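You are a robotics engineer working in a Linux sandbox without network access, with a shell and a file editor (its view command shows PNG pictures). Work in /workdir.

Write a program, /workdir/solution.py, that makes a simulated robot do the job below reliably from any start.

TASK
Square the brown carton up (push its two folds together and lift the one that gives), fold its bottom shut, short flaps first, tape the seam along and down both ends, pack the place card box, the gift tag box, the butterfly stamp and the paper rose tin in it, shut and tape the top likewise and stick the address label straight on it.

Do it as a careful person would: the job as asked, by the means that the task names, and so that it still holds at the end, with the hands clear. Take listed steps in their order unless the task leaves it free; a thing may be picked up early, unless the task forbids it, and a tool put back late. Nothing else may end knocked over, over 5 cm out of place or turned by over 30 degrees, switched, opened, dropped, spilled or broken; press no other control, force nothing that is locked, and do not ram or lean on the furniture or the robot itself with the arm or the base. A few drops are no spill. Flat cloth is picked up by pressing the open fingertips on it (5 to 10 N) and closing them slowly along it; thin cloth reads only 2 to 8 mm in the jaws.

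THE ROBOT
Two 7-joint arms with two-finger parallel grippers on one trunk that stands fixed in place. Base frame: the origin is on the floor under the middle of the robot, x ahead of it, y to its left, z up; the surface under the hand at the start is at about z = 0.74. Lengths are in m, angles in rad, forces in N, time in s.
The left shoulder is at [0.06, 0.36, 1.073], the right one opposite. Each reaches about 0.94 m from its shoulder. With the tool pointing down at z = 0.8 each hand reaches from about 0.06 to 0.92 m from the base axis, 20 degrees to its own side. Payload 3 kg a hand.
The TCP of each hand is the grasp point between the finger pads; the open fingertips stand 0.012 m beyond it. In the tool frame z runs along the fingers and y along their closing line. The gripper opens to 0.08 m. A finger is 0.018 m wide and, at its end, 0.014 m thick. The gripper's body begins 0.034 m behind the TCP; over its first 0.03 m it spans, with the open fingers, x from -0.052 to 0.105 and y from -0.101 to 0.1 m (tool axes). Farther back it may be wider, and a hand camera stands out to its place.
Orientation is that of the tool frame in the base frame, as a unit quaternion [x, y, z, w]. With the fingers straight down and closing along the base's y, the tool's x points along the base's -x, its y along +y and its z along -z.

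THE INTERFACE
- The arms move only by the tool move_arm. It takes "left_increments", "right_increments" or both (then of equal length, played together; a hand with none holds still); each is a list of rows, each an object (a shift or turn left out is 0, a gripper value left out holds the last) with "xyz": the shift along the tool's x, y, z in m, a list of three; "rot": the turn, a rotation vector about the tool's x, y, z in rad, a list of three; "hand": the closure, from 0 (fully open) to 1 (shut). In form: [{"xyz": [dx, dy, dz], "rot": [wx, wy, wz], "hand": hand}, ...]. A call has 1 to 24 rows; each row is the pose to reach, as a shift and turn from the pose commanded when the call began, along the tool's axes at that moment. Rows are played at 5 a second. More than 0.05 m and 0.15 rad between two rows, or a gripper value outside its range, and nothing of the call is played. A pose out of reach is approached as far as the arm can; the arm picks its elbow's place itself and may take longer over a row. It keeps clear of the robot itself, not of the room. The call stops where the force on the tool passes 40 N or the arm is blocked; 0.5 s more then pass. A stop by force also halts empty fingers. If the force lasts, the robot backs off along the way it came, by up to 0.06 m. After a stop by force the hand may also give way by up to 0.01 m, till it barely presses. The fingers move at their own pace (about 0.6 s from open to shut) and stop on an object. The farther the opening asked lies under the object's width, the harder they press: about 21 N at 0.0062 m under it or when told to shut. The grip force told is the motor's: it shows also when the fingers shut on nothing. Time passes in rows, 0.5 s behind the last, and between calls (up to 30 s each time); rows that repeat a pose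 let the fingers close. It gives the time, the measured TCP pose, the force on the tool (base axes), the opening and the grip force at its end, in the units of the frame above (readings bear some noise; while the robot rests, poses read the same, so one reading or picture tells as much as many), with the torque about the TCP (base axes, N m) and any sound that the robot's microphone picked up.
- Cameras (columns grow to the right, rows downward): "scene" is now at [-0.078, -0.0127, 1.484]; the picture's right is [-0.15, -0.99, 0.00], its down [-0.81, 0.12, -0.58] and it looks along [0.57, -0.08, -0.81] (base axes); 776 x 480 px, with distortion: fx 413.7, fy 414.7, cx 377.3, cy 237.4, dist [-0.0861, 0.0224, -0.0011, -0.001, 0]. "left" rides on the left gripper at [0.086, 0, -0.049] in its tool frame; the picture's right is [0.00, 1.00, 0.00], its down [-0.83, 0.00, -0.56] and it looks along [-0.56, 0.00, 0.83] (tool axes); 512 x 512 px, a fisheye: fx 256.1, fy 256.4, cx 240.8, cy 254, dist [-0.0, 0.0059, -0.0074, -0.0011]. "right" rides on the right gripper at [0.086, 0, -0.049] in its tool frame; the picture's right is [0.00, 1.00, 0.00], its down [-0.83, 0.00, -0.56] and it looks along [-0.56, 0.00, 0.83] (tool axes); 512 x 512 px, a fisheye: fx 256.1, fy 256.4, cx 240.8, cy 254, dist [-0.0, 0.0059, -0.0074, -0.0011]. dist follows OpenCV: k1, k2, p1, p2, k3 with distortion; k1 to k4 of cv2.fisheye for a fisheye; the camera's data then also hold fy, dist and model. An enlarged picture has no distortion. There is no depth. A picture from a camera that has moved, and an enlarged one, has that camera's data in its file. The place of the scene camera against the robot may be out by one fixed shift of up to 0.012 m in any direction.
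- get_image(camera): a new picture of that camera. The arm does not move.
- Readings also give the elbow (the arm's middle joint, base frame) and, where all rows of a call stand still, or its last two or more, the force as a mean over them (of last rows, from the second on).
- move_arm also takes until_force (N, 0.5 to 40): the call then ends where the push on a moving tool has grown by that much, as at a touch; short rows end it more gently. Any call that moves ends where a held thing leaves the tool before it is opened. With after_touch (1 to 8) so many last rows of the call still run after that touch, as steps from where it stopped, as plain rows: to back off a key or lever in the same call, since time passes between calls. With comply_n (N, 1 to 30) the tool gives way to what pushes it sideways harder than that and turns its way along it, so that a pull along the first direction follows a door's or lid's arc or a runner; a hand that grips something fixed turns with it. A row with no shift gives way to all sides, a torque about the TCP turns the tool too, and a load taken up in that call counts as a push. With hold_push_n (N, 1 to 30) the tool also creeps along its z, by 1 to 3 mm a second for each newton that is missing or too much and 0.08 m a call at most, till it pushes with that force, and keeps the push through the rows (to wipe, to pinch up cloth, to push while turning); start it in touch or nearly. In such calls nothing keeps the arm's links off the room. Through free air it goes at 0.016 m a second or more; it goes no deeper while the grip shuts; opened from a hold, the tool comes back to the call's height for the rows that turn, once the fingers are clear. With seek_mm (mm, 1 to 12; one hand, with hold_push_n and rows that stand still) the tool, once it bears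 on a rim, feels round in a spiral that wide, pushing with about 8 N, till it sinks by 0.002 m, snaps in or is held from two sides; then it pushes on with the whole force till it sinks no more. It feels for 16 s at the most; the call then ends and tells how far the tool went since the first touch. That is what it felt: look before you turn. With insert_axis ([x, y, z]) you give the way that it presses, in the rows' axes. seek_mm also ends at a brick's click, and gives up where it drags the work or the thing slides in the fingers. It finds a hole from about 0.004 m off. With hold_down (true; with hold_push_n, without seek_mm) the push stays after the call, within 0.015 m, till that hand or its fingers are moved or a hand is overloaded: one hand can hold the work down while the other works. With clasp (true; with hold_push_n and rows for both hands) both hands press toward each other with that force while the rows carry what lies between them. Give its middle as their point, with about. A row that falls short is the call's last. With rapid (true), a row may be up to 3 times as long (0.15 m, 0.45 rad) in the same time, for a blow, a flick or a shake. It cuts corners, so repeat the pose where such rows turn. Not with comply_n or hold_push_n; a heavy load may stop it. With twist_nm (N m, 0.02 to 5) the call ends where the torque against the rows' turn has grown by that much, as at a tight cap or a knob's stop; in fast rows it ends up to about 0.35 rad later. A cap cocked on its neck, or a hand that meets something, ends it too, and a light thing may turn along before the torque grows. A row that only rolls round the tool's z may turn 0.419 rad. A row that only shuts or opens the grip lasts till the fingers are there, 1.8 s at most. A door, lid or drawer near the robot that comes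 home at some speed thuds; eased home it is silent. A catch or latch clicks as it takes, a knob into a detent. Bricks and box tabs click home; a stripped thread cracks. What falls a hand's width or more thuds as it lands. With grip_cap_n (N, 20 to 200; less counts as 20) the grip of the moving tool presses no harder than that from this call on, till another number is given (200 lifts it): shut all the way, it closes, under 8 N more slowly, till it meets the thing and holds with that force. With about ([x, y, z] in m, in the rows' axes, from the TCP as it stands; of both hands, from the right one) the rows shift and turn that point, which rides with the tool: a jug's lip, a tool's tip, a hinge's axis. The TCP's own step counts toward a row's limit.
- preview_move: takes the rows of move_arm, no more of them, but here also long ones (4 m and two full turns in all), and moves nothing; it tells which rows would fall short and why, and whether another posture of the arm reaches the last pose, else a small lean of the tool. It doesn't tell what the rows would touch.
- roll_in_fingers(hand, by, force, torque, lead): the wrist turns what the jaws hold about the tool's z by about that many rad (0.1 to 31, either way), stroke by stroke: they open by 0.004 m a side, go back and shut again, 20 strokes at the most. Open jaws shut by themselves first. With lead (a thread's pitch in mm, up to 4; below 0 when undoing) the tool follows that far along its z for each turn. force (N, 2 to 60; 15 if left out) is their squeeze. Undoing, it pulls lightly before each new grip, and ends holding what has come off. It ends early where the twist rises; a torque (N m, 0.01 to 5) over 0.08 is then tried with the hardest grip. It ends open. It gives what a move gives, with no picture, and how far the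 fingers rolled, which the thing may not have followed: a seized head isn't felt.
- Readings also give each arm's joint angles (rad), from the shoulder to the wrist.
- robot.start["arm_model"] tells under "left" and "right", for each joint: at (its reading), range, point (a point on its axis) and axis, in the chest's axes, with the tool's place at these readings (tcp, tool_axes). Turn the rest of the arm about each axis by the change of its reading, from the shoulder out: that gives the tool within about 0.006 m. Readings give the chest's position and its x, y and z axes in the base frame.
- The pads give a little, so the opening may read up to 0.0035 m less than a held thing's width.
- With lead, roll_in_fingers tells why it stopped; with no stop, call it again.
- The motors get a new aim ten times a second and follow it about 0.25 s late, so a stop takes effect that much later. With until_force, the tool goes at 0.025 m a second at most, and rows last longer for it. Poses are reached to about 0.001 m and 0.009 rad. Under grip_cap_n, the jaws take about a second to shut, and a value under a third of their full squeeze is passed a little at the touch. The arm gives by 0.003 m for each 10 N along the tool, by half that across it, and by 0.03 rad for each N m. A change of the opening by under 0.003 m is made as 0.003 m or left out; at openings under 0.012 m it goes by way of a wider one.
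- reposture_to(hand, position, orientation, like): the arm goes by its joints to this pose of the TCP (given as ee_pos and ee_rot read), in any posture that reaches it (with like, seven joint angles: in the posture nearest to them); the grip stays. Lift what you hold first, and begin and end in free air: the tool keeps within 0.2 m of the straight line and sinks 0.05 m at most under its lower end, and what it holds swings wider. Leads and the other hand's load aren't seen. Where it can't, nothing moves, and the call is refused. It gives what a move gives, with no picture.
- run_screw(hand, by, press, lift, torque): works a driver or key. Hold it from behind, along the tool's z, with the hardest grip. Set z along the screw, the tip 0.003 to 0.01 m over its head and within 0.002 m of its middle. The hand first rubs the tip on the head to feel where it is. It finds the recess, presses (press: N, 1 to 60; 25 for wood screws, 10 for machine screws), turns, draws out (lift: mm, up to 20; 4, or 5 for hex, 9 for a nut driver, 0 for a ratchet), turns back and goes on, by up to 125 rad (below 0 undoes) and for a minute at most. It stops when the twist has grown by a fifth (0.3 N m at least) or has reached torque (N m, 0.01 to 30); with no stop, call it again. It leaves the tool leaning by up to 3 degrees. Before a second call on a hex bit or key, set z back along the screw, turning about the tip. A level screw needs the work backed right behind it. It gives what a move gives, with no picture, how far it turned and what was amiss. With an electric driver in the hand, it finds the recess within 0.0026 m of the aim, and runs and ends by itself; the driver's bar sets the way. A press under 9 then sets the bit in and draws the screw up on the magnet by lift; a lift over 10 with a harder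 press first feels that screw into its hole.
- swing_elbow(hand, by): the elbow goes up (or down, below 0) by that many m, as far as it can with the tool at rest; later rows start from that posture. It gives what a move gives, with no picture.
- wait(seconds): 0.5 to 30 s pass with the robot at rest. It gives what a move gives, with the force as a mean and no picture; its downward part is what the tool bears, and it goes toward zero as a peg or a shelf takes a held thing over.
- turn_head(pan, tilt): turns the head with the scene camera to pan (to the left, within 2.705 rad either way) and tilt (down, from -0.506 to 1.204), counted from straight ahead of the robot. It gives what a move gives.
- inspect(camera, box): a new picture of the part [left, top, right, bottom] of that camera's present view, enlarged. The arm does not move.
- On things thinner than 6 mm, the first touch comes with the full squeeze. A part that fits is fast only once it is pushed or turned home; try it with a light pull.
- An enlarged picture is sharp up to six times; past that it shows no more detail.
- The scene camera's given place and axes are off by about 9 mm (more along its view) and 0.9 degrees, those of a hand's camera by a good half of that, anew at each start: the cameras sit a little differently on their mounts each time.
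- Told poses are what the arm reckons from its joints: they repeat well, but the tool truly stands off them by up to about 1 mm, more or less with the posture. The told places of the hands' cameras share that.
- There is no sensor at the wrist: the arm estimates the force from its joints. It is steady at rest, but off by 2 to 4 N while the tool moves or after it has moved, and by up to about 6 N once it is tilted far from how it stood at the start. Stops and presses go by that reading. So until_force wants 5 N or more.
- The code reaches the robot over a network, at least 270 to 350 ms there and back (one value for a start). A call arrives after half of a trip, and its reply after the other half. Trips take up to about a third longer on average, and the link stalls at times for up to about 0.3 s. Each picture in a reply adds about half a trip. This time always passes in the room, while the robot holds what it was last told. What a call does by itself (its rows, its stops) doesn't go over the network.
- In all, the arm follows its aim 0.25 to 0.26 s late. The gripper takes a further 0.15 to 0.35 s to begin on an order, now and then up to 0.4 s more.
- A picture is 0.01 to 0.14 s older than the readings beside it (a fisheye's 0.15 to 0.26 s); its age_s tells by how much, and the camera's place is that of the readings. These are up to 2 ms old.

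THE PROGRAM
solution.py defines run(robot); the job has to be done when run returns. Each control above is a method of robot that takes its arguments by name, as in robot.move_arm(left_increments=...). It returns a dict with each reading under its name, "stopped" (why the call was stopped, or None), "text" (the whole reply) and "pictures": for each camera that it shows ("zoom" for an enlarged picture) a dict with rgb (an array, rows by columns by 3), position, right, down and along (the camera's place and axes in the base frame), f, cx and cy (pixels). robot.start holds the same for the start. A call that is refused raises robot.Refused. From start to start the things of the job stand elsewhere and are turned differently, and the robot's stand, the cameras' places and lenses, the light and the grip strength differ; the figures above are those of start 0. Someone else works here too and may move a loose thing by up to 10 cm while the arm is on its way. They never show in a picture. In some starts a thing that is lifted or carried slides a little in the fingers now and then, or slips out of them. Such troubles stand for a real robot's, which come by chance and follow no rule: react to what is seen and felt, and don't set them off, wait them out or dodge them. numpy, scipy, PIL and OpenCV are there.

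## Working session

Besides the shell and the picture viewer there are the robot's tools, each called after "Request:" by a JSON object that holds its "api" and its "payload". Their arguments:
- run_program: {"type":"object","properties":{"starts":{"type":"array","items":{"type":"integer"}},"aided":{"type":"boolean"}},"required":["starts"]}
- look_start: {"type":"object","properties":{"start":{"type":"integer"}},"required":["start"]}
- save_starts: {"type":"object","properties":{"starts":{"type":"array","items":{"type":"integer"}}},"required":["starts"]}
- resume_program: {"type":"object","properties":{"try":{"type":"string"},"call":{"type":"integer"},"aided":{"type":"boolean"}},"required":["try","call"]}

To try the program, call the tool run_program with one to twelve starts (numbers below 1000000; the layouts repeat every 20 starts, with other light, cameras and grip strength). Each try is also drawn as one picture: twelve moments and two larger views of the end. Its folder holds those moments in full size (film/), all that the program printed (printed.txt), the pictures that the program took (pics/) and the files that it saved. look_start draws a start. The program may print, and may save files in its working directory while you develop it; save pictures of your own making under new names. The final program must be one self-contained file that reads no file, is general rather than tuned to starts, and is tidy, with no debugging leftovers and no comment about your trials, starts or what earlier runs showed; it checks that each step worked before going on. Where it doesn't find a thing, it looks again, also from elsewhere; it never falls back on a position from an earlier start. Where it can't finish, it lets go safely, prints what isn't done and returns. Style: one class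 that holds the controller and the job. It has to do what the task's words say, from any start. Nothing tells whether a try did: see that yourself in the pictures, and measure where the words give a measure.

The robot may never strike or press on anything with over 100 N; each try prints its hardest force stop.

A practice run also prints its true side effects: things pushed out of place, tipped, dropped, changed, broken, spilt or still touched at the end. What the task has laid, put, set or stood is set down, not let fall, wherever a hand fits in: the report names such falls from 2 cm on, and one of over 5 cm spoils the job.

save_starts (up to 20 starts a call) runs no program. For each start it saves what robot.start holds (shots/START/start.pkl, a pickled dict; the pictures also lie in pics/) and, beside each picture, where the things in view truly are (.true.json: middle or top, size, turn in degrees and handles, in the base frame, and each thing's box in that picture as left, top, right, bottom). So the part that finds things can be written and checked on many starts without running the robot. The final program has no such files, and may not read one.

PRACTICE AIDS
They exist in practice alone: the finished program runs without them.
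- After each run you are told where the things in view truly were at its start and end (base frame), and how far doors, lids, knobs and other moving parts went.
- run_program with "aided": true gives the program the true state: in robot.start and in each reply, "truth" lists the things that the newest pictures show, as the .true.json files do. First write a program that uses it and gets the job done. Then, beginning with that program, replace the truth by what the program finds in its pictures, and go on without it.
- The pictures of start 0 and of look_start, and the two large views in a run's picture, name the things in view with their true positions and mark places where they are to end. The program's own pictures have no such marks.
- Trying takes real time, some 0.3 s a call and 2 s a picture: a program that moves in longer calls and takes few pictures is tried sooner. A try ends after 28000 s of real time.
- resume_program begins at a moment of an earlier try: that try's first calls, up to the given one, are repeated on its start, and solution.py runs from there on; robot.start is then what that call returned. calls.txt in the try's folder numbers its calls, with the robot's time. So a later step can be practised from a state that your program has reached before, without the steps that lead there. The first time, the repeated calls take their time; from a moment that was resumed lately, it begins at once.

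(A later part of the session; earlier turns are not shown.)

View /workdir/sheet0.png

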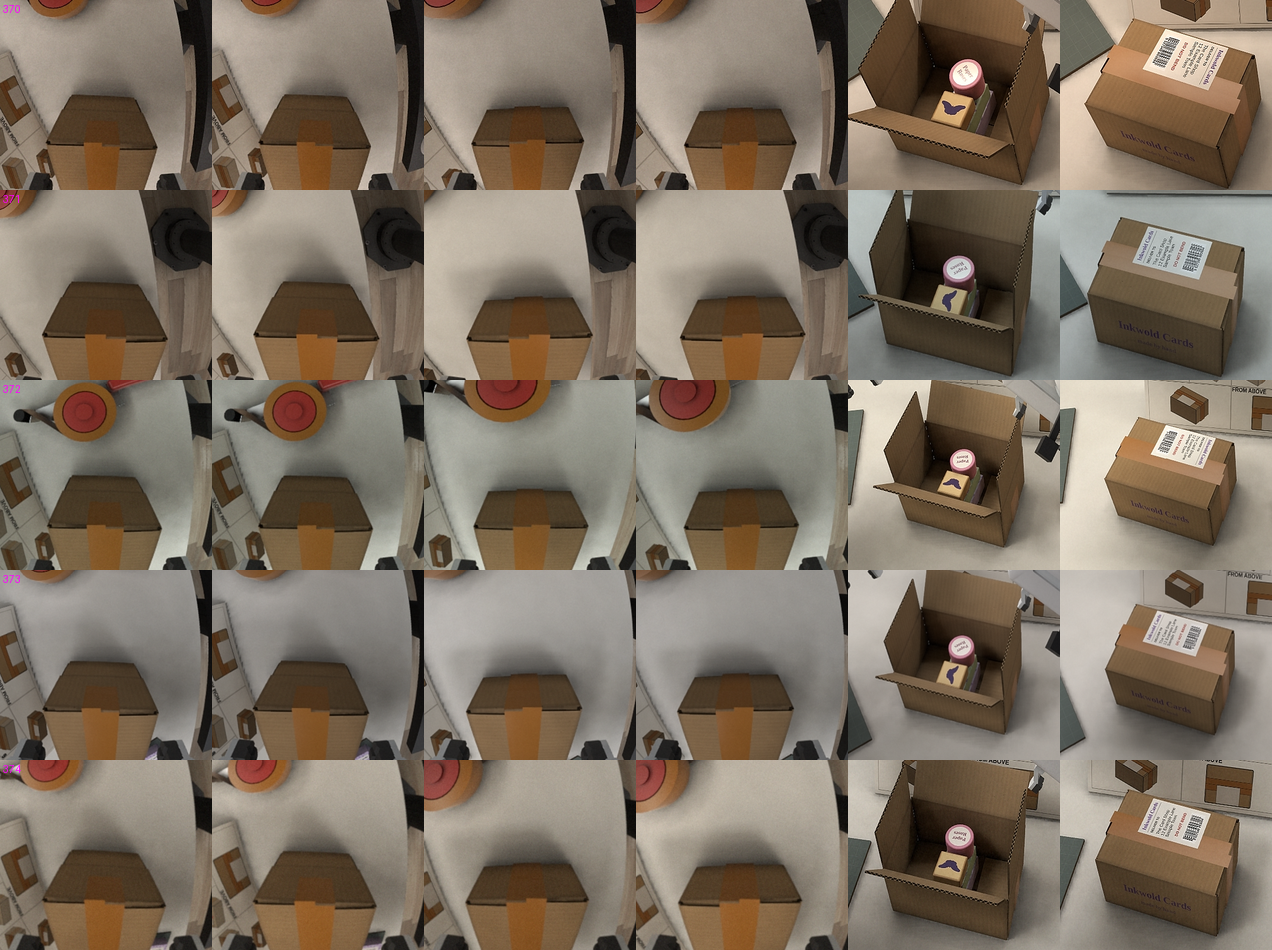

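View /workdir/sheet1.png

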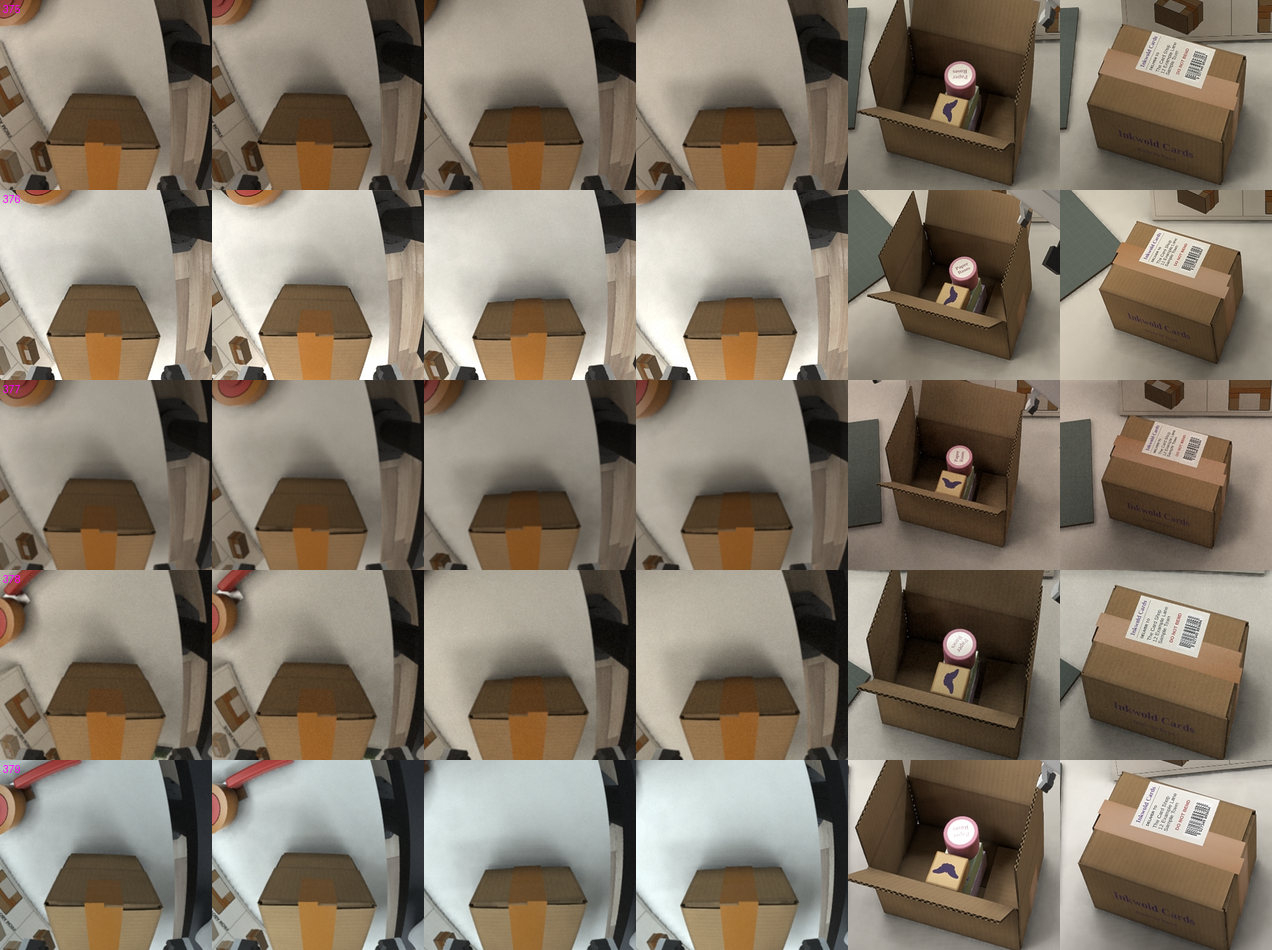

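Request:
{"api": "run_program", "payload": {"starts": [380,381,382,383,384,385,386,387,388,389]}}

```text
start 380: the program ran to its end; ended at 1397 s after 648 calls; force stops 0; side effects: none; picture: runs/157_start380/film.png
truly, at the start (base frame, m): brown carton middle [0.365, 0.015, 0.742], turned -88.0 degrees; place card box middle [0.489, 0.374, 0.762], turned -8.0 degrees; brown carton inside top [0.32, 0.013, 0.818], turned -88.0 degrees; gift tag box middle [0.582, 0.364, 0.76], turned -8.0 degrees; butterfly stamp middle [0.471, 0.243, 0.759], turned -3.0 degrees; paper rose tin middle [0.564, 0.23, 0.762], turned -8.0 degrees; address label middle [0.44, -0.511, 0.815], turned -108.0 degrees; order board middle [0.527, 0.306, 0.743], turned -8.0 degrees; carton leaflet middle [0.714, -0.139, 0.873], turned -89.0 degrees; brown carton back top flap middle [0.458, -0.132, 0.751], turned to 0.0 degrees (shut 90.0, open 0.0); brown carton back wall middle [0.369, -0.135, 0.751], turned to 178.0 degrees (shut 90.0, open 0.0); brown carton front top flap middle [0.453, 0.017, 0.742], turned to 0.0 degrees (shut 90.0, open 0.0); brown carton left top flap middle [0.448, 0.052, 0.748], turned to 0.0 degrees (shut 90.0, open 0.0); red parcel tape gun middle [0.404, -0.316, 0.769], turned 3.0 degrees; brown carton left wall middle [0.363, 0.05, 0.748], turned to 2.0 degrees (shut 90.0, open 0.0); brown carton back bottom flap middle [0.28, -0.138, 0.751], turned to 0.0 degrees (shut 90.0, open 0.0)
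truly, at the end (base frame, m): brown carton middle [0.493, 0.011, 0.792], turned -107.0 degrees; paper rose tin middle [0.404, 0.033, 0.819], turned 154.0 degrees; address label middle [0.452, 0.025, 0.845], turned -17.0 degrees; label feeder middle [0.464, -0.519, 0.777], turned -108.0 degrees; order board middle [0.527, 0.306, 0.743], turned -8.0 degrees; red parcel tape gun middle [0.407, -0.33, 0.769], turned -6.0 degrees; carton leaflet middle [0.734, -0.124, 0.873], turned -84.0 degrees; brown carton left top flap middle [0.442, 0.101, 0.839], turned to 89.9 degrees (shut 90.0, open 0.0); brown carton left wall middle [0.451, 0.137, 0.792], turned to 87.5 degrees (shut 90.0, open 0.0)
truly, parts that move: brown carton back top flap turns from 90 (shut) to 0 (open) degrees: 0 at the start, -86.5 to 90.3 on the way, 90.1 at the end; brown carton back wall turns from 90 (shut) to 0 (open) degrees: 178 at the start, 45.6 to 178 on the way, 92.5 at the end; brown carton front top flap turns from 90 (shut) to 0 (open) degrees: 0 at the start, -87.1 to 90.3 on the way, 90.2 at the end; brown carton left top flap turns from 90 (shut) to 0 (open) degrees: 0 at the start, 0 to 166.4 on the way, 89.9 at the end; brown carton left wall turns from 90 (shut) to 0 (open) degrees: 2 at the start, 2 to 134.4 on the way, 87.5 at the end; brown carton back bottom flap turns from 90 (shut) to 0 (open) degrees: 0 at the start, 0 to 90.3 on the way, 89.9 at the end; brown carton right top flap turns from 90 (shut) to 0 (open) degrees: -0 at the start, -0 to 168.6 on the way, 89.9 at the end; brown carton right wall turns from 90 (shut) to 0 (open) degrees: 2 at the start, 2 to 134.4 on the way, 87.5 at the end
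Trouble: the gun slipped out of the right hand.
Trouble: the gun slipped out of the right hand.
Trouble: the gun slipped out of the right hand.
The job is done.

start 381: the program ran to its end; ended at 1198 s after 533 calls; force stops 0; side effects: none; picture: runs/157_start381/film.png
truly, at the start (base frame, m): brown carton middle [0.48, 0.11, 0.742], turned -83.0 degrees; place card box middle [0.428, 0.484, 0.762], turned 32.0 degrees; brown carton inside top [0.436, 0.104, 0.818], turned -83.0 degrees; gift tag box middle [0.506, 0.536, 0.76], turned 32.0 degrees; butterfly stamp middle [0.497, 0.372, 0.759], turned 37.0 degrees; paper rose tin middle [0.577, 0.421, 0.762], turned 32.0 degrees; address label middle [0.504, -0.39, 0.815], turned -130.0 degrees; carton leaflet middle [0.797, 0.001, 0.873], turned -103.0 degrees; brown carton back top flap middle [0.587, -0.028, 0.751], turned to 0.0 degrees (shut 90.0, open 0.0); brown carton back wall middle [0.499, -0.039, 0.751], turned to 178.0 degrees (shut 90.0, open 0.0); brown carton front top flap middle [0.568, 0.121, 0.742], turned to 0.0 degrees (shut 90.0, open 0.0); brown carton left top flap middle [0.56, 0.155, 0.748], turned to 0.0 degrees (shut 90.0, open 0.0); order board middle [0.5, 0.456, 0.743], turned 32.0 degrees; brown carton left wall middle [0.476, 0.145, 0.748], turned to 2.0 degrees (shut 90.0, open 0.0); brown carton back bottom flap middle [0.411, -0.05, 0.751], turned to 0.0 degrees (shut 90.0, open 0.0); red parcel tape gun middle [0.475, -0.22, 0.769], turned 0.0 degrees
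truly, at the end (base frame, m): brown carton middle [0.56, 0.121, 0.792], turned -109.0 degrees; paper rose tin middle [0.471, 0.148, 0.819], turned -153.0 degrees; address label middle [0.521, 0.131, 0.845], turned -20.0 degrees; label feeder middle [0.524, -0.406, 0.777], turned -130.0 degrees; brown carton left top flap middle [0.512, 0.213, 0.839], turned to 90.4 degrees (shut 90.0, open 0.0); brown carton left wall middle [0.523, 0.249, 0.792], turned to 87.5 degrees (shut 90.0, open 0.0); order board middle [0.5, 0.456, 0.743], turned 32.0 degrees; brown carton front top flap middle [0.524, 0.134, 0.843], turned to 90.3 degrees (shut 90.0, open 0.0); red parcel tape gun middle [0.478, -0.225, 0.769], turned 1.0 degrees; brown carton back top flap middle [0.449, 0.153, 0.843], turned to 90.1 degrees (shut 90.0, open 0.0); brown carton back wall middle [0.413, 0.166, 0.792], turned to 92.5 degrees (shut 90.0, open 0.0); brown carton right top flap middle [0.46, 0.074, 0.839], turned to 90.8 degrees (shut 90.0, open 0.0); brown carton front bottom flap middle [0.524, 0.134, 0.742], turned to 90.0 degrees (shut 90.0, open 0.0); brown carton back bottom flap middle [0.449, 0.153, 0.742], turned to 90.0 degrees (shut 90.0, open 0.0)
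truly, parts that move: brown carton back top flap turns from 90 (shut) to 0 (open) degrees: 0 at the start, -86.9 to 90.3 on the way, 90.1 at the end; brown carton back wall turns from 90 (shut) to 0 (open) degrees: 178 at the start, 46 to 178 on the way, 92.5 at the end; brown carton front top flap turns from 90 (shut) to 0 (open) degrees: 0 at the start, -86.9 to 90.3 on the way, 90.3 at the end; brown carton left top flap turns from 90 (shut) to 0 (open) degrees: 0 at the start, 0 to 169.7 on the way, 90.4 at the end; brown carton left wall turns from 90 (shut) to 0 (open) degrees: 2 at the start, 2 to 134 on the way, 87.5 at the end; brown carton back bottom flap turns from 90 (shut) to 0 (open) degrees: 0 at the start, 0 to 90.3 on the way, 90 at the end; brown carton left bottom flap turns from 90 (shut) to 0 (open) degrees: 0 at the start, 0 to 166.4 on the way, 89.7 at the end; brown carton right bottom flap turns from 90 (shut) to 0 (open) degrees: -0 at the start, -0 to 167.9 on the way, 89.7 at the end
The job is done.

start 382: the program ran to its end; ended at 1207 s after 546 calls; force stops 0; side effects: none; picture: runs/157_start382/film.png
truly, at the start (base frame, m): brown carton middle [0.574, 0.091, 0.742], turned -74.0 degrees; place card box middle [0.564, 0.462, 0.762], turned -24.0 degrees; brown carton inside top [0.531, 0.079, 0.818], turned -74.0 degrees; gift tag box middle [0.651, 0.426, 0.76], turned -24.0 degrees; butterfly stamp middle [0.511, 0.341, 0.759], turned -19.0 degrees; paper rose tin middle [0.597, 0.303, 0.762], turned -24.0 degrees; address label middle [0.543, -0.468, 0.815], turned -89.0 degrees; order board middle [0.582, 0.386, 0.743], turned -24.0 degrees; brown carton back bottom flap middle [0.53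, -0.078, 0.751], turned to 0.0 degrees (shut 90.0, open 0.0); brown carton back wall middle [0.616, -0.053, 0.751], turned to 178.0 degrees (shut 90.0, open 0.0); brown carton front bottom flap middle [0.489, 0.066, 0.742], turned to 0.0 degrees (shut 90.0, open 0.0); brown carton left bottom flap middle [0.483, 0.101, 0.748], turned to 0.0 degrees (shut 90.0, open 0.0); brown carton left wall middle [0.565, 0.125, 0.748], turned to 2.0 degrees (shut 90.0, open 0.0); red parcel tape gun middle [0.572, -0.292, 0.769], turned -2.0 degrees; brown carton back top flap middle [0.701, -0.029, 0.751], turned to 0.0 degrees (shut 90.0, open 0.0); brown carton left top flap middle [0.646, 0.148, 0.748], turned to 0.0 degrees (shut 90.0, open 0.0)
truly, at the end (base frame, m): brown carton middle [0.622, 0.055, 0.792], turned -108.0 degrees; paper rose tin middle [0.533, 0.081, 0.819], turned 123.0 degrees; address label middle [0.585, 0.064, 0.845], turned -18.0 degrees; label feeder middle [0.569, -0.467, 0.777], turned -89.0 degrees; order board middle [0.582, 0.386, 0.743], turned -24.0 degrees; red parcel tape gun middle [0.573, -0.268, 0.769], turned 4.0 degrees; brown carton left top flap middle [0.573, 0.146, 0.839], turned to 90.0 degrees (shut 90.0, open 0.0); brown carton left wall middle [0.583, 0.183, 0.792], turned to 87.5 degrees (shut 90.0, open 0.0); brown carton back top flap middle [0.511, 0.085, 0.843], turned to 90.1 degrees (shut 90.0, open 0.0); brown carton front top flap middle [0.586, 0.067, 0.843], turned to 90.3 degrees (shut 90.0, open 0.0); brown carton back wall middle [0.474, 0.097, 0.793], turned to 92.5 degrees (shut 90.0, open 0.0)
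truly, parts that move: brown carton back bottom flap turns from 90 (shut) to 0 (open) degrees: 0 at the start, 0 to 90.3 on the way, 89.9 at the end; brown carton back wall turns from 90 (shut) to 0 (open) degrees: 178 at the start, 45.8 to 178 on the way, 92.5 at the end; brown carton front bottom flap turns from 90 (shut) to 0 (open) degrees: 0 at the start, 0 to 90.3 on the way, 90 at the end; brown carton left bottom flap turns from 90 (shut) to 0 (open) degrees: 0 at the start, 0 to 172 on the way, 89.7 at the end; brown carton left wall turns from 90 (shut) to 0 (open) degrees: 2 at the start, 2 to 134.2 on the way, 87.5 at the end; brown carton back top flap turns from 90 (shut) to 0 (open) degrees: 0 at the start, -85.7 to 90.3 on the way, 90.1 at the end; brown carton left top flap turns from 90 (shut) to 0 (open) degrees: 0 at the start, 0 to 165.1 on the way, 90 at the end; brown carton front top flap turns from 90 (shut) to 0 (open) degrees: 0 at the start, -87 to 90.3 on the way, 90.3 at the end
The job is done.

start 383: the program ran to its end; ended at 1205 s after 564 calls; force stops 1, the hardest at 40 N; side effects: none; picture: runs/157_start383/film.png
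truly, at the start (base frame, m): brown carton middle [0.606, 0.066, 0.742], turned -86.0 degrees; place card box middle [0.649, 0.363, 0.762], turned 68.0 degrees; brown carton inside top [0.562, 0.063, 0.818], turned -86.0 degrees; gift tag box middle [0.681, 0.451, 0.76], turned 68.0 degrees; butterfly stamp middle [0.771, 0.313, 0.759], turned 73.0 degrees; paper rose tin middle [0.807, 0.4, 0.762], turned 68.0 degrees; address label middle [0.58, -0.53, 0.815], turned -54.0 degrees; brown carton back top flap middle [0.705, -0.078, 0.751], turned to 0.0 degrees (shut 90.0, open 0.0); brown carton back wall middle [0.616, -0.084, 0.751], turned to 178.0 degrees (shut 90.0, open 0.0); red parcel tape gun middle [0.657, -0.337, 0.769], turned 0.0 degrees; brown carton back bottom flap middle [0.528, -0.09, 0.751], turned to 0.0 degrees (shut 90.0, open 0.0); carton leaflet middle [0.912, -0.006, 0.873], turned -79.0 degrees; brown carton left bottom flap middle [0.519, 0.095, 0.748], turned to 0.0 degrees (shut 90.0, open 0.0); brown carton left wall middle [0.604, 0.101, 0.748], turned to 2.0 degrees (shut 90.0, open 0.0); brown carton front top flap middle [0.695, 0.072, 0.742], turned to 0.0 degrees (shut 90.0, open 0.0); brown carton front bottom flap middle [0.518, 0.06, 0.742], turned to 0.0 degrees (shut 90.0, open 0.0)
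truly, at the end (base frame, m): brown carton middle [0.645, 0.03, 0.792], turned -108.0 degrees; paper rose tin middle [0.556, 0.052, 0.819], turned -42.0 degrees; address label middle [0.606, 0.05, 0.845], turned -17.0 degrees; label feeder middle [0.602, -0.515, 0.777], turned -54.0 degrees; red parcel tape gun middle [0.652, -0.314, 0.769], turned 0.0 degrees; order board middle [0.724, 0.383, 0.743], turned 68.0 degrees; brown carton left top flap middle [0.594, 0.12, 0.839], turned to 90.0 degrees (shut 90.0, open 0.0); brown carton left wall middle [0.604, 0.157, 0.792], turned to 87.4 degrees (shut 90.0, open 0.0); brown carton back top flap middle [0.533, 0.059, 0.843], turned to 90.1 degrees (shut 90.0, open 0.0); brown carton front top flap middle [0.608, 0.042, 0.843], turned to 90.3 degrees (shut 90.0, open 0.0); brown carton back wall middle [0.496, 0.071, 0.792], turned to 92.6 degrees (shut 90.0, open 0.0)
truly, parts that move: brown carton back top flap turns from 90 (shut) to 0 (open) degrees: 0 at the start, -86.9 to 90.3 on the way, 90.1 at the end; brown carton back wall turns from 90 (shut) to 0 (open) degrees: 178 at the start, 45.5 to 178 on the way, 92.6 at the end; brown carton back bottom flap turns from 90 (shut) to 0 (open) degrees: 0 at the start, -0.7 to 90.3 on the way, 90 at the end; brown carton left bottom flap turns from 90 (shut) to 0 (open) degrees: 0 at the start, 0 to 167.2 on the way, 89.7 at the end; brown carton left wall turns from 90 (shut) to 0 (open) degrees: 2 at the start, 2 to 134.5 on the way, 87.4 at the end; brown carton front top flap turns from 90 (shut) to 0 (open) degrees: 0 at the start, -86 to 90.3 on the way, 90.3 at the end; brown carton front bottom flap turns from 90 (shut) to 0 (open) degrees: 0 at the start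, -0.8 to 90.3 on the way, 90 at the end; brown carton right wall turns from 90 (shut) to 0 (open) degrees: 2 at the start, 2 to 89.8 on the way, 87.4 at the end
Trouble: stopped in row 7 (right hand): the force on the tool passed its limit at 40 N (the readings are from after the stop); the commanded pose is now the measured one.
The job is done.

start 384: the program ran to its end; ended at 1247 s after 552 calls; force stops 1, the hardest at 40 N; side effects: none; picture: runs/157_start384/film.png
truly, at the start (base frame, m): brown carton middle [0.508, 0.092, 0.742], turned -71.0 degrees; place card box middle [0.559, 0.461, 0.762], turned 29.0 degrees; brown carton inside top [0.465, 0.077, 0.818], turned -71.0 degrees; gift tag box middle [0.64, 0.509, 0.76], turned 29.0 degrees; butterfly stamp middle [0.623, 0.346, 0.759], turned 34.0 degrees; paper rose tin middle [0.706, 0.391, 0.762], turned 29.0 degrees; address label middle [0.627, -0.475, 0.815], turned -59.0 degrees; brown carton back wall middle [0.556, -0.05, 0.751], turned to 178.0 degrees (shut 90.0, open 0.0); brown carton back top flap middle [0.64, -0.021, 0.751], turned to 0.0 degrees (shut 90.0, open 0.0); brown carton back bottom flap middle [0.472, -0.079, 0.751], turned to 0.0 degrees (shut 90.0, open 0.0); red parcel tape gun middle [0.582, -0.285, 0.769], turned 5.0 degrees; order board middle [0.631, 0.43, 0.743], turned 29.0 degrees; brown carton front top flap middle [0.592, 0.12, 0.742], turned to 0.0 degrees (shut 90.0, open 0.0); brown carton front bottom flap middle [0.424, 0.063, 0.742], turned to 0.0 degrees (shut 90.0, open 0.0); carton leaflet middle [0.897, -0.073, 0.873], turned -79.0 degrees; brown carton left wall middle [0.496, 0.125, 0.748], turned to 2.0 degrees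 (shut 90.0, open 0.0)
truly, at the end (base frame, m): brown carton middle [0.593, 0.083, 0.792], turned -106.0 degrees; paper rose tin middle [0.504, 0.106, 0.82], turned -152.0 degrees; address label middle [0.56, 0.095, 0.845], turned -19.0 degrees; label feeder middle [0.649, -0.462, 0.777], turned -59.0 degrees; red parcel tape gun middle [0.584, -0.3, 0.769], turned 4.0 degrees; brown carton left top flap middle [0.54, 0.173, 0.839], turned to 90.0 degrees (shut 90.0, open 0.0); order board middle [0.631, 0.43, 0.743], turned 29.0 degrees; brown carton left wall middle [0.549, 0.21, 0.792], turned to 88.1 degrees (shut 90.0, open 0.0); brown carton front top flap middle [0.556, 0.094, 0.843], turned to 90.3 degrees (shut 90.0, open 0.0); brown carton back top flap middle [0.481, 0.11, 0.843], turned to 90.1 degrees (shut 90.0, open 0.0); brown carton back wall middle [0.444, 0.121, 0.793], turned to 91.9 degrees (shut 90.0, open 0.0)
truly, parts that move: brown carton back wall turns from 90 (shut) to 0 (open) degrees: 178 at the start, 45 to 178 on the way, 91.9 at the end; brown carton back top flap turns from 90 (shut) to 0 (open) degrees: 0 at the start, -87.8 to 90.4 on the way, 90.1 at the end; brown carton back bottom flap turns from 90 (shut) to 0 (open) degrees: 0 at the start, 0 to 90.3 on the way, 89.9 at the end; brown carton front top flap turns from 90 (shut) to 0 (open) degrees: 0 at the start, -87.3 to 90.3 on the way, 90.3 at the end; brown carton front bottom flap turns from 90 (shut) to 0 (open) degrees: 0 at the start, 0 to 90.3 on the way, 89.9 at the end; brown carton left wall turns from 90 (shut) to 0 (open) degrees: 2 at the start, 2 to 135 on the way, 88.1 at the end; brown carton left top flap turns from 90 (shut) to 0 (open) degrees: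 0 at the start, 0 to 163.1 on the way, 90 at the end; brown carton right bottom flap turns from 90 (shut) to 0 (open) degrees: -0 at the start, -0 to 162.9 on the way, 89.7 at the end
Trouble: the gun slipped out of the right hand.
Trouble: stopped in row 1 (right hand): the force on the tool passed its limit at 40 N (the readings are from after the stop); the commanded pose is now the measured one.
The job is done.

start 385: the program ran to its end; ended at 1222 s after 548 calls; force stops 0; side effects: none; picture: runs/157_start385/film.png
truly, at the start (base frame, m): brown carton middle [0.494, 0.221, 0.742], turned -97.0 degrees; place card box middle [0.544, 0.445, 0.762], turned -170.0 degrees; brown carton inside top [0.449, 0.227, 0.818], turned -97.0 degrees; gift tag box middle [0.452, 0.427, 0.76], turned -170.0 degrees; butterfly stamp middle [0.522, 0.576, 0.759], turned -165.0 degrees; paper rose tin middle [0.429, 0.56, 0.762], turned -170.0 degrees; address label middle [0.433, -0.347, 0.815], turned -128.0 degrees; order board middle [0.488, 0.499, 0.743], turned -170.0 degrees; brown carton back top flap middle [0.564, 0.062, 0.751], turned to 0.0 degrees (shut 90.0, open 0.0); carton leaflet middle [0.797, 0.157, 0.873], turned -86.0 degrees; brown carton back wall middle [0.476, 0.073, 0.751], turned to 178.0 degrees (shut 90.0, open 0.0); red parcel tape gun middle [0.504, -0.174, 0.769], turned 10.0 degrees; brown carton front top flap middle [0.582, 0.211, 0.742], turned to 0.0 degrees (shut 90.0, open 0.0); brown carton left bottom flap middle [0.413, 0.266, 0.748], turned to 0.0 degrees (shut 90.0, open 0.0); brown carton back bottom flap middle [0.387, 0.083, 0.751], turned to 0.0 degrees (shut 90.0, open 0.0); brown carton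 left top flap middle [0.582, 0.246, 0.748], turned to 0.0 degrees (shut 90.0, open 0.0)
truly, at the end (base frame, m): brown carton middle [0.561, 0.14, 0.792], turned -108.0 degrees; address label middle [0.521, 0.142, 0.845], turned 162.0 degrees; brown carton left top flap middle [0.512, 0.231, 0.839], turned to 90.0 degrees (shut 90.0, open 0.0); brown carton left wall middle [0.523, 0.267, 0.792], turned to 87.5 degrees (shut 90.0, open 0.0); label feeder middle [0.454, -0.363, 0.777], turned -128.0 degrees; brown carton front top flap middle [0.525, 0.152, 0.843], turned to 90.3 degrees (shut 90.0, open 0.0); brown carton back top flap middle [0.45, 0.17, 0.843], turned to 90.1 degrees (shut 90.0, open 0.0); order board middle [0.488, 0.499, 0.743], turned -170.0 degrees; red parcel tape gun middle [0.503, -0.174, 0.769], turned 12.0 degrees; carton leaflet middle [0.797, 0.157, 0.873], turned -86.0 degrees; brown carton back wall middle [0.414, 0.182, 0.792], turned to 92.5 degrees (shut 90.0, open 0.0); brown carton right top flap middle [0.463, 0.092, 0.839], turned to 90.9 degrees (shut 90.0, open 0.0); tea towel middle [0.745, -0.636, 0.756], its own corners [[0.72, -0.563, 0.741], [0.617, -0.659, 0.741], [0.862, -0.689, 0.744], [0.793, -0.521, 0.742]], 28% lying open; brown carton back bottom flap middle [0.45, 0.17, 0.742], turned to 90.0 degrees (shut 90.0, open 0.0)
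truly, parts that move: brown carton back top flap turns from 90 (shut) to 0 (open) degrees: 0 at the start, -87.6 to 90.3 on the way, 90.1 at the end; brown carton back wall turns from 90 (shut) to 0 (open) degrees: 178 at the start, 45.8 to 178 on the way, 92.5 at the end; brown carton front top flap turns from 90 (shut) to 0 (open) degrees: 0 at the start, -85.6 to 90.3 on the way, 90.3 at the end; brown carton left bottom flap turns from 90 (shut) to 0 (open) degrees: 0 at the start, 0 to 171.8 on the way, 89.7 at the end; brown carton back bottom flap turns from 90 (shut) to 0 (open) degrees: 0 at the start, 0 to 90.3 on the way, 90 at the end; brown carton left top flap turns from 90 (shut) to 0 (open) degrees: 0 at the start, 0 to 164.7 on the way, 90 at the end; brown carton left wall turns from 90 (shut) to 0 (open) degrees: 2 at the start, 2 to 134.2 on the way, 87.5 at the end; brown carton front bottom flap turns from 90 (shut) to 0 (open) degrees: 0 at the start, 0 to 90.4 on the way, 90 at the end
The job is done.

start 386: the program ran to its end; ended at 1200 s after 545 calls; force stops 0; side effects: none; picture: runs/157_start386/film.png
truly, at the start (base frame, m): brown carton middle [0.59, 0.061, 0.742], turned -88.0 degrees; place card box middle [0.641, 0.423, 0.762], turned -14.0 degrees; brown carton inside top [0.545, 0.06, 0.818], turned -88.0 degrees; gift tag box middle [0.733, 0.404, 0.76], turned -14.0 degrees; butterfly stamp middle [0.61, 0.295, 0.759], turned -9.0 degrees; paper rose tin middle [0.701, 0.272, 0.762], turned -14.0 degrees; address label middle [0.587, -0.505, 0.815], turned -124.0 degrees; order board middle [0.672, 0.352, 0.743], turned -14.0 degrees; brown carton back wall middle [0.594, -0.088, 0.751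], turned to 178.0 degrees (shut 90.0, open 0.0); brown carton back top flap middle [0.683, -0.086, 0.751], turned to 0.0 degrees (shut 90.0, open 0.0); brown carton back bottom flap middle [0.505, -0.091, 0.751], turned to 0.0 degrees (shut 90.0, open 0.0); brown carton front top flap middle [0.679, 0.064, 0.742], turned to 0.0 degrees (shut 90.0, open 0.0); red parcel tape gun middle [0.623, -0.334, 0.769], turned -1.0 degrees; brown carton left wall middle [0.589, 0.096, 0.748], turned to 2.0 degrees (shut 90.0, open 0.0); brown carton front bottom flap middle [0.501, 0.059, 0.742], turned to 0.0 degrees (shut 90.0, open 0.0); brown carton left top flap middle [0.674, 0.099, 0.748], turned to 0.0 degrees (shut 90.0, open 0.0)
truly, at the end (base frame, m): brown carton middle [0.643, 0.02, 0.792], turned -107.0 degrees; paper rose tin middle [0.555, 0.043, 0.82], turned 164.0 degrees; address label middle [0.607, 0.033, 0.845], turned -18.0 degrees; label feeder middle [0.608, -0.519, 0.777], turned -124.0 degrees; red parcel tape gun middle [0.606, -0.3, 0.769], turned 5.0 degrees; order board middle [0.672, 0.352, 0.743], turned -14.0 degrees; brown carton left top flap middle [0.593, 0.11, 0.839], turned to 89.9 degrees (shut 90.0, open 0.0); brown carton left wall middle [0.602, 0.147, 0.792], turned to 87.5 degrees (shut 90.0, open 0.0); brown carton back top flap middle [0.531, 0.048, 0.843], turned to 90.1 degrees (shut 90.0, open 0.0); brown carton front top flap middle [0.607, 0.031, 0.843], turned to 90.2 degrees (shut 90.0, open 0.0); brown carton right wall middle [0.536, -0.067, 0.792], turned to 87.5 degrees (shut 90.0, open 0.0); brown carton right top flap middle [0.546, -0.03, 0.838], turned to 91.9 degrees (shut 90.0, open 0.0)
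truly, parts that move: brown carton back wall turns from 90 (shut) to 0 (open) degrees: 178 at the start, 45.3 to 178 on the way, 92.5 at the end; brown carton back top flap turns from 90 (shut) to 0 (open) degrees: 0 at the start, -87.2 to 90.4 on the way, 90.1 at the end; brown carton back bottom flap turns from 90 (shut) to 0 (open) degrees: 0 at the start, 0 to 90.3 on the way, 89.9 at the end; brown carton front top flap turns from 90 (shut) to 0 (open) degrees: 0 at the start, -87.4 to 90.3 on the way, 90.2 at the end; brown carton left wall turns from 90 (shut) to 0 (open) degrees: 2 at the start, 2 to 134.7 on the way, 87.5 at the end; brown carton front bottom flap turns from 90 (shut) to 0 (open) degrees: 0 at the start, 0 to 90.3 on the way, 89.9 at the end; brown carton left top flap turns from 90 (shut) to 0 (open) degrees: 0 at the start, 0 to 165.7 on the way, 89.9 at the end; brown carton left bottom flap turns from 90 (shut) to 0 (open) degrees: 0 at the start, 0 to 163.3 on the way, 89.7 at the end
The job is done.

start 387: the program ran to its end; ended at 943 s after 440 calls; force stops 0; side effects: oc gun on the floor; picture: runs/157_start387/film.png
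truly, at the start (base frame, m): brown carton middle [0.51, 0.07, 0.742], turned -90.0 degrees; place card box middle [0.523, 0.368, 0.762], turned 101.0 degrees; brown carton inside top [0.465, 0.07, 0.818], turned -90.0 degrees; gift tag box middle [0.502, 0.46, 0.76], turned 101.0 degrees; butterfly stamp middle [0.653, 0.394, 0.759], turned 106.0 degrees; paper rose tin middle [0.634, 0.486, 0.762], turned 101.0 degrees; address label middle [0.544, -0.435, 0.815], turned -90.0 degrees; brown carton back wall middle [0.51, -0.08, 0.751], turned to 178.0 degrees (shut 90.0, open 0.0); brown carton back bottom flap middle [0.421, -0.08, 0.751], turned to 0.0 degrees (shut 90.0, open 0.0); brown carton back top flap middle [0.599, -0.08, 0.751], turned to 0.0 degrees (shut 90.0, open 0.0); brown carton front bottom flap middle [0.421, 0.07, 0.742], turned to 0.0 degrees (shut 90.0, open 0.0); brown carton left wall middle [0.51, 0.105, 0.748], turned to 2.0 degrees (shut 90.0, open 0.0); brown carton left bottom flap middle [0.425, 0.105, 0.748], turned to 0.0 degrees (shut 90.0, open 0.0); brown carton front top flap middle [0.599, 0.07, 0.742], turned to 0.0 degrees (shut 90.0, open 0.0); brown carton left top flap middle [0.595, 0.105, 0.748], turned to 0.0 degrees (shut 90.0, open 0.0); order board middle [0.575, 0.426, 0.743], turned 101.0 degrees
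truly, at the end (base frame, m): brown carton middle [0.434, 0.148, 0.792], turned 75.0 degrees; paper rose tin middle [0.529, 0.126, 0.819], turned 102.0 degrees; address label middle [0.544, -0.435, 0.815], turned -90.0 degrees; label feeder middle [0.57, -0.435, 0.777], turned -90.0 degrees; brown carton right top flap middle [0.529, 0.2, 0.838], turned to 91.6 degrees (shut 90.0, open 0.0); order board middle [0.575, 0.426, 0.743], turned 101.0 degrees; brown carton back top flap middle [0.554, 0.119, 0.866], turned to 53.3 degrees (shut 90.0, open 0.0); brown carton front top flap middle [0.464, 0.14, 0.866], turned to 53.3 degrees (shut 90.0, open 0.0); brown carton back wall middle [0.584, 0.111, 0.792], turned to 91.6 degrees (shut 90.0, open 0.0); brown carton left top flap middle [0.489, 0.059, 0.839], turned to 90.0 degrees (shut 90.0, open 0.0); brown carton front bottom flap middle [0.471, 0.138, 0.742], turned to 90.0 degrees (shut 90.0, open 0.0)
truly, parts that move: brown carton back wall turns from 90 (shut) to 0 (open) degrees: 178 at the start, 45.7 to 178 on the way, 91.6 at the end; brown carton back bottom flap turns from 90 (shut) to 0 (open) degrees: 0 at the start, 0 to 90.3 on the way, 90 at the end; brown carton back top flap turns from 90 (shut) to 0 (open) degrees: 0 at the start, -88.1 to 90.4 on the way, 53.3 at the end; brown carton front bottom flap turns from 90 (shut) to 0 (open) degrees: 0 at the start, 0 to 90.3 on the way, 90 at the end; brown carton left wall turns from 90 (shut) to 0 (open) degrees: 2 at the start, 2 to 134.3 on the way, 88.4 at the end; brown carton left bottom flap turns from 90 (shut) to 0 (open) degrees: 0 at the start, 0 to 171.3 on the way, 89.7 at the end; brown carton front top flap turns from 90 (shut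) to 0 (open) degrees: 0 at the start, -86 to 90.3 on the way, 53.3 at the end; brown carton left top flap turns from 90 (shut) to 0 (open) degrees: 0 at the start, 0 to 169.3 on the way, 90 at the end
Trouble: the paper rose tin slipped out of the left hand.
Trouble: the gun slipped out of the right hand.
Trouble: the gun is not to be seen.
Trouble: the gun is not to be seen.
Not done: tape the top, stick the label on.

start 388: the program ran to its end; ended at 1220 s after 551 calls; force stops 0; side effects: none; picture: runs/157_start388/film.png
truly, at the start (base frame, m): place card box middle [0.566, 0.493, 0.762], turned -17.0 degrees; brown carton inside top [0.545, 0.115, 0.818], turned -121.0 degrees; gift tag box middle [0.657, 0.468, 0.76], turned -17.0 degrees; butterfly stamp middle [0.528, 0.367, 0.759], turned -12.0 degrees; paper rose tin middle [0.618, 0.339, 0.762], turned -17.0 degrees; address label middle [0.521, -0.468, 0.815], turned -83.0 degrees; brown carton back wall middle [0.506, -0.037, 0.751], turned to 178.0 degrees (shut 90.0, open 0.0); brown carton back bottom flap middle [0.43, 0.009, 0.751], turned to 0.0 degrees (shut 90.0, open 0.0); brown carton back top flap middle [0.583, -0.082, 0.751], turned to 0.0 degrees (shut 90.0, open 0.0); brown carton front bottom flap middle [0.507, 0.138, 0.742], turned to 0.0 degrees (shut 90.0, open 0.0); brown carton left wall middle [0.601, 0.122, 0.748], turned to 2.0 degrees (shut 90.0, open 0.0); brown carton front top flap middle [0.659, 0.047, 0.742], turned to 0.0 degrees (shut 90.0, open 0.0); brown carton left bottom flap middle [0.528, 0.166, 0.748], turned to 0.0 degrees (shut 90.0, open 0.0); brown carton left top flap middle [0.674, 0.079, 0.748], turned to 0.0 degrees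 (shut 90.0, open 0.0); red parcel tape gun middle [0.567, -0.263, 0.769], turned 7.0 degrees; order board middle [0.593, 0.42, 0.743], turned -17.0 degrees
truly, at the end (base frame, m): brown carton middle [0.611, 0.044, 0.792], turned -109.0 degrees; paper rose tin middle [0.519, 0.07, 0.82], turned 160.0 degrees; address label middle [0.574, 0.057, 0.845], turned -19.0 degrees; label feeder middle [0.547, -0.465, 0.777], turned -83.0 degrees; order board middle [0.593, 0.42, 0.743], turned -17.0 degrees; red parcel tape gun middle [0.567, -0.264, 0.769], turned 6.0 degrees; brown carton left top flap middle [0.563, 0.135, 0.839], turned to 90.0 degrees (shut 90.0, open 0.0); brown carton left wall middle [0.574, 0.171, 0.792], turned to 87.5 degrees (shut 90.0, open 0.0); brown carton back top flap middle [0.5, 0.075, 0.843], turned to 90.1 degrees (shut 90.0, open 0.0); brown carton front top flap middle [0.575, 0.056, 0.843], turned to 90.3 degrees (shut 90.0, open 0.0); brown carton back wall middle [0.464, 0.087, 0.793], turned to 92.5 degrees (shut 90.0, open 0.0)
truly, parts that move: brown carton back wall turns from 90 (shut) to 0 (open) degrees: 178 at the start, 45.5 to 178 on the way, 92.5 at the end; brown carton back bottom flap turns from 90 (shut) to 0 (open) degrees: 0 at the start, 0 to 90.3 on the way, 89.9 at the end; brown carton back top flap turns from 90 (shut) to 0 (open) degrees: 0 at the start, -84.9 to 90.3 on the way, 90.1 at the end; brown carton front bottom flap turns from 90 (shut) to 0 (open) degrees: 0 at the start, 0 to 90.3 on the way, 90 at the end; brown carton left wall turns from 90 (shut) to 0 (open) degrees: 2 at the start, 2 to 134.5 on the way, 87.5 at the end; brown carton front top flap turns from 90 (shut) to 0 (open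) degrees: 0 at the start, -86.3 to 90.3 on the way, 90.3 at the end; brown carton left bottom flap turns from 90 (shut) to 0 (open) degrees: 0 at the start, 0 to 165.5 on the way, 89.7 at the end; brown carton left top flap turns from 90 (shut) to 0 (open) degrees: 0 at the start, 0 to 167.2 on the way, 90 at the end
The job is done.

start 389: the program ran to its end; ended at 1304 s after 594 calls; force stops 0; side effects: none; picture: runs/157_start389/film.png
truly, at the start (base frame, m): brown carton middle [0.539, 0.087, 0.742], turned -99.0 degrees; place card box middle [0.575, 0.316, 0.762], turned 173.0 degrees; brown carton inside top [0.495, 0.094, 0.818], turned -99.0 degrees; gift tag box middle [0.481, 0.324, 0.76], turned 173.0 degrees; butterfly stamp middle [0.591, 0.447, 0.759], turned 178.0 degrees; paper rose tin middle [0.497, 0.458, 0.762], turned 173.0 degrees; address label middle [0.521, -0.459, 0.815], turned -68.0 degrees; brown carton back wall middle [0.515, -0.061, 0.751], turned to 178.0 degrees (shut 90.0, open 0.0); order board middle [0.536, 0.383, 0.743], turned 173.0 degrees; brown carton back top flap middle [0.603, -0.075, 0.751], turned to 0.0 degrees (shut 90.0, open 0.0); brown carton back bottom flap middle [0.427, -0.047, 0.751], turned to 0.0 degrees (shut 90.0, open 0.0); brown carton left wall middle [0.545, 0.121, 0.748], turned to 2.0 degrees (shut 90.0, open 0.0); brown carton front top flap middle [0.627, 0.073, 0.742], turned to 0.0 degrees (shut 90.0, open 0.0); brown carton left top flap middle [0.629, 0.108, 0.748], turned to 0.0 degrees (shut 90.0, open 0.0); brown carton front bottom flap middle [0.451, 0.101, 0.742], turned to 0.0 degrees (shut 90.0, open 0.0); brown carton left bottom flap middle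 [0.461, 0.135, 0.748], turned to 0.0 degrees (shut 90.0, open 0.0)
truly, at the end (base frame, m): brown carton middle [0.594, 0.074, 0.792], turned -107.0 degrees; brown carton inside top [0.521, 0.097, 0.748], turned -107.0 degrees; paper rose tin middle [0.504, 0.096, 0.82], turned -9.0 degrees; address label middle [0.564, 0.084, 0.845], turned -25.0 degrees; label feeder middle [0.545, -0.449, 0.777], turned -68.0 degrees; brown carton left top flap middle [0.543, 0.164, 0.839], turned to 90.0 degrees (shut 90.0, open 0.0); order board middle [0.536, 0.383, 0.743], turned 173.0 degrees; red parcel tape gun middle [0.523, -0.267, 0.769], turned 14.0 degrees; brown carton left wall middle [0.553, 0.201, 0.792], turned to 87.6 degrees (shut 90.0, open 0.0); brown carton front top flap middle [0.558, 0.086, 0.843], turned to 90.3 degrees (shut 90.0, open 0.0); brown carton back top flap middle [0.482, 0.103, 0.843], turned to 90.1 degrees (shut 90.0, open 0.0); carton leaflet middle [0.795, 0.107, 0.873], turned -99.0 degrees; brown carton back wall middle [0.446, 0.114, 0.793], turned to 92.4 degrees (shut 90.0, open 0.0)
truly, parts that move: brown carton back wall turns from 90 (shut) to 0 (open) degrees: 178 at the start, 45.7 to 178 on the way, 92.4 at the end; brown carton back top flap turns from 90 (shut) to 0 (open) degrees: 0 at the start, -88.6 to 90.3 on the way, 90.1 at the end; brown carton back bottom flap turns from 90 (shut) to 0 (open) degrees: 0 at the start, 0 to 90.3 on the way, 89.9 at the end; brown carton left wall turns from 90 (shut) to 0 (open) degrees: 2 at the start, 2 to 134.3 on the way, 87.6 at the end; brown carton front top flap turns from 90 (shut) to 0 (open) degrees: 0 at the start, -86.8 to 90.3 on the way, 90.3 at the end; brown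 carton left top flap turns from 90 (shut) to 0 (open) degrees: 0 at the start, 0 to 167.1 on the way, 90 at the end; brown carton front bottom flap turns from 90 (shut) to 0 (open) degrees: 0 at the start, 0 to 90.3 on the way, 89.9 at the end; brown carton left bottom flap turns from 90 (shut) to 0 (open) degrees: 0 at the start, 0 to 165.9 on the way, 89.7 at the end
Trouble: the gun slipped out of the right hand.
The job is done.
```

```bash
cd /workdir && cat src/70_label.py; tail -n 42 runs/157_start387/calls.txt | cut -c1-220
```

```text
    # ------------------------------------------------------------------ the label

    def make_way(self, hand):
        """Takes the right hand away from the feeder if the left one is to work there."""
        if hand == 'left':
            self.move({'right': (np.array([0.7, -0.5, 1.17]), DOWN)})

    def peel_label(self):
        """Slips a finger under the label's overhanging end, pinches it and draws it off the feeder."""
        place = self.places['label']
        near = np.linalg.norm(wrist('left', placed(place, self.at_label('left', -0.054, 0))['left'])) < 0.65
        hand = 'left' if near else 'right'
        steps = [self.at_label(hand, *row) for row in (
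            (-0.054, -0.004), (-0.036, -0.004), (-0.036, 0.014), (-0.048, 0.032), (-0.048, 0.1))]
        self.make_way(hand)
        if self.sight('label', steps[0], 0.05, 0.032, course(place, steps)):
            place = self.places['label']
            self.play(place, *steps[:2], pace=0.01)
            self.held[hand] = 'label'
            self.play(place, steps[2], pace=0.003, gap=0.012)
            self.grip(hand, 0)
            self.play(place, *steps[3:], pace=0.005)
            self.rise([hand])

    def take_label(self):
        """Peels the label until it is gone from the feeder, and tells which hand has it."""
        for _ in range(4):
            if not self.held:
                self.peel_label()
            if self.held and not self.see('label', self.look('scene', self.places['label']), 0.03):
                return next(iter(self.held))
            self.held.clear()
        raise RuntimeError('the label could not be peeled off')

    def laying(self, hand):
        """The steps that set the label's free end down and then lower the rest."""
        return [self.at_label(hand, 0.059 - 0.0855 * np.cos(angle), 0.013 + 0.0855 * np.sin(angle))
                for angle in np.radians((55, 40, 25, 12, 4))]

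    def release_label(self, hand, place):
        """Opens the upper finger and draws the lower one out from under the label."""
        del self.held[hand]
        self.shift([hand], self.aim[hand][1].apply(-0.005 * Y), gap=0.01, pace=0.002, dwell=2)
        self.shift([hand], -0.03 * heading(place[3]), pace=0.002)
        self.shift([hand], 0.05 * Z - 0.02 * heading(place[3]), pace=0.02)

    def lay_label(self):
        """Lays the label on the carton. It clings to the finger, so the other hand holds it down meanwhile."""
        hand = self.take_label()
        other, place = OTHER[hand], LABEL_PLACE * (1, 1, 1, -SIDE[hand])
        for _ in range(3):
            steps = course(place, self.laying(hand))
            goal = within(self.approach('carton', steps[0], 0.02, None, course(self.places['carton'], steps)), place)
            self.play(goal, *self.laying(hand), pace=0.005)
            self.hover(goal, self.on_label(other, 0.08, 0, 38), 0.04, 0.02)
            self.play(goal, self.on_label(other, 0.037, 0.018, 38), self.on_label(other, 0.037, 0.009, 38), pace=0.008)
            self.press(other, -Z, 10, 0.015)
            self.release_label(hand, goal)
            self.play(goal, self.on_label(other, 0.045, 0.03, 38), pace=0.005)
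            self.rest()
            self.places['laid label'] = goal
            if self.see('laid label', self.look('scene', goal), 0.03):
                return
            self.grip(hand, 0)
            self.held[hand] = 'label'
        raise RuntimeError('the label does not stay on the carton')

    def smooth_label(self):
        """Presses the label on, spot by spot, and looks whether it is straight."""
        place = self.places['laid label']
        place[3], hand = place[3] % 180, 'left' if place[1] > 0 else 'right'
        self.hover(place, self.on_label(hand, 0, 0), 0.03, 0.02)
        self.play(place, self.on_label(hand, 0.014, 0.003), pace=0.01)
        level = 0.003 - self.press(hand, -Z, 9, 0.015)
        for along in (0.014, 0.043, -0.014, -0.043):
            self.play(place, *(self.on_label(hand, along, height) for height in (0.004, level, level, level, 0.004)),
                      pace=0.003)
        self.rest()
        if apart(self.find('laid label'), within(self.find('carton'), LABEL_PLACE)) > 0.02:
            raise RuntimeError('the label is not straight in its place')

399 859.0 s move_arm
400 861.2 s reposture_to
401 863.0 s move_arm
402 864.6 s move_arm
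403 865.6 s move_arm
404 866.6 s move_arm
405 867.6 s move_arm
406 872.4 s move_arm
407 877.5 s move_arm
408 879.3 s move_arm
409 881.3 s move_arm
410 883.7 s move_arm
411 886.6 s reposture_to
412 892.1 s reposture_to
413 893.1 s move_arm
414 893.4 s get_image
415 899.0 s inspect
416 900.8 s move_arm
417 901.8 s move_arm
418 902.1 s get_image
419 905.1 s move_arm
420 905.5 s get_image
421 907.7 s move_arm
422 910.4 s reposture_to
423 911.4 s move_arm
424 914.0 s move_arm
425 915.8 s move_arm
426 917.2 s move_arm
427 918.2 s move_arm
428 918.5 s get_image
429 924.5 s inspect
430 926.2 s move_arm
431 927.2 s move_arm
432 927.5 s get_image
433 930.8 s move_arm
434 931.1 s get_image
435 933.4 s move_arm
436 936.5 s move_arm
437 938.3 s move_arm
438 940.1 s move_arm
439 941.5 s move_arm
440 942.7 s move_arm
```

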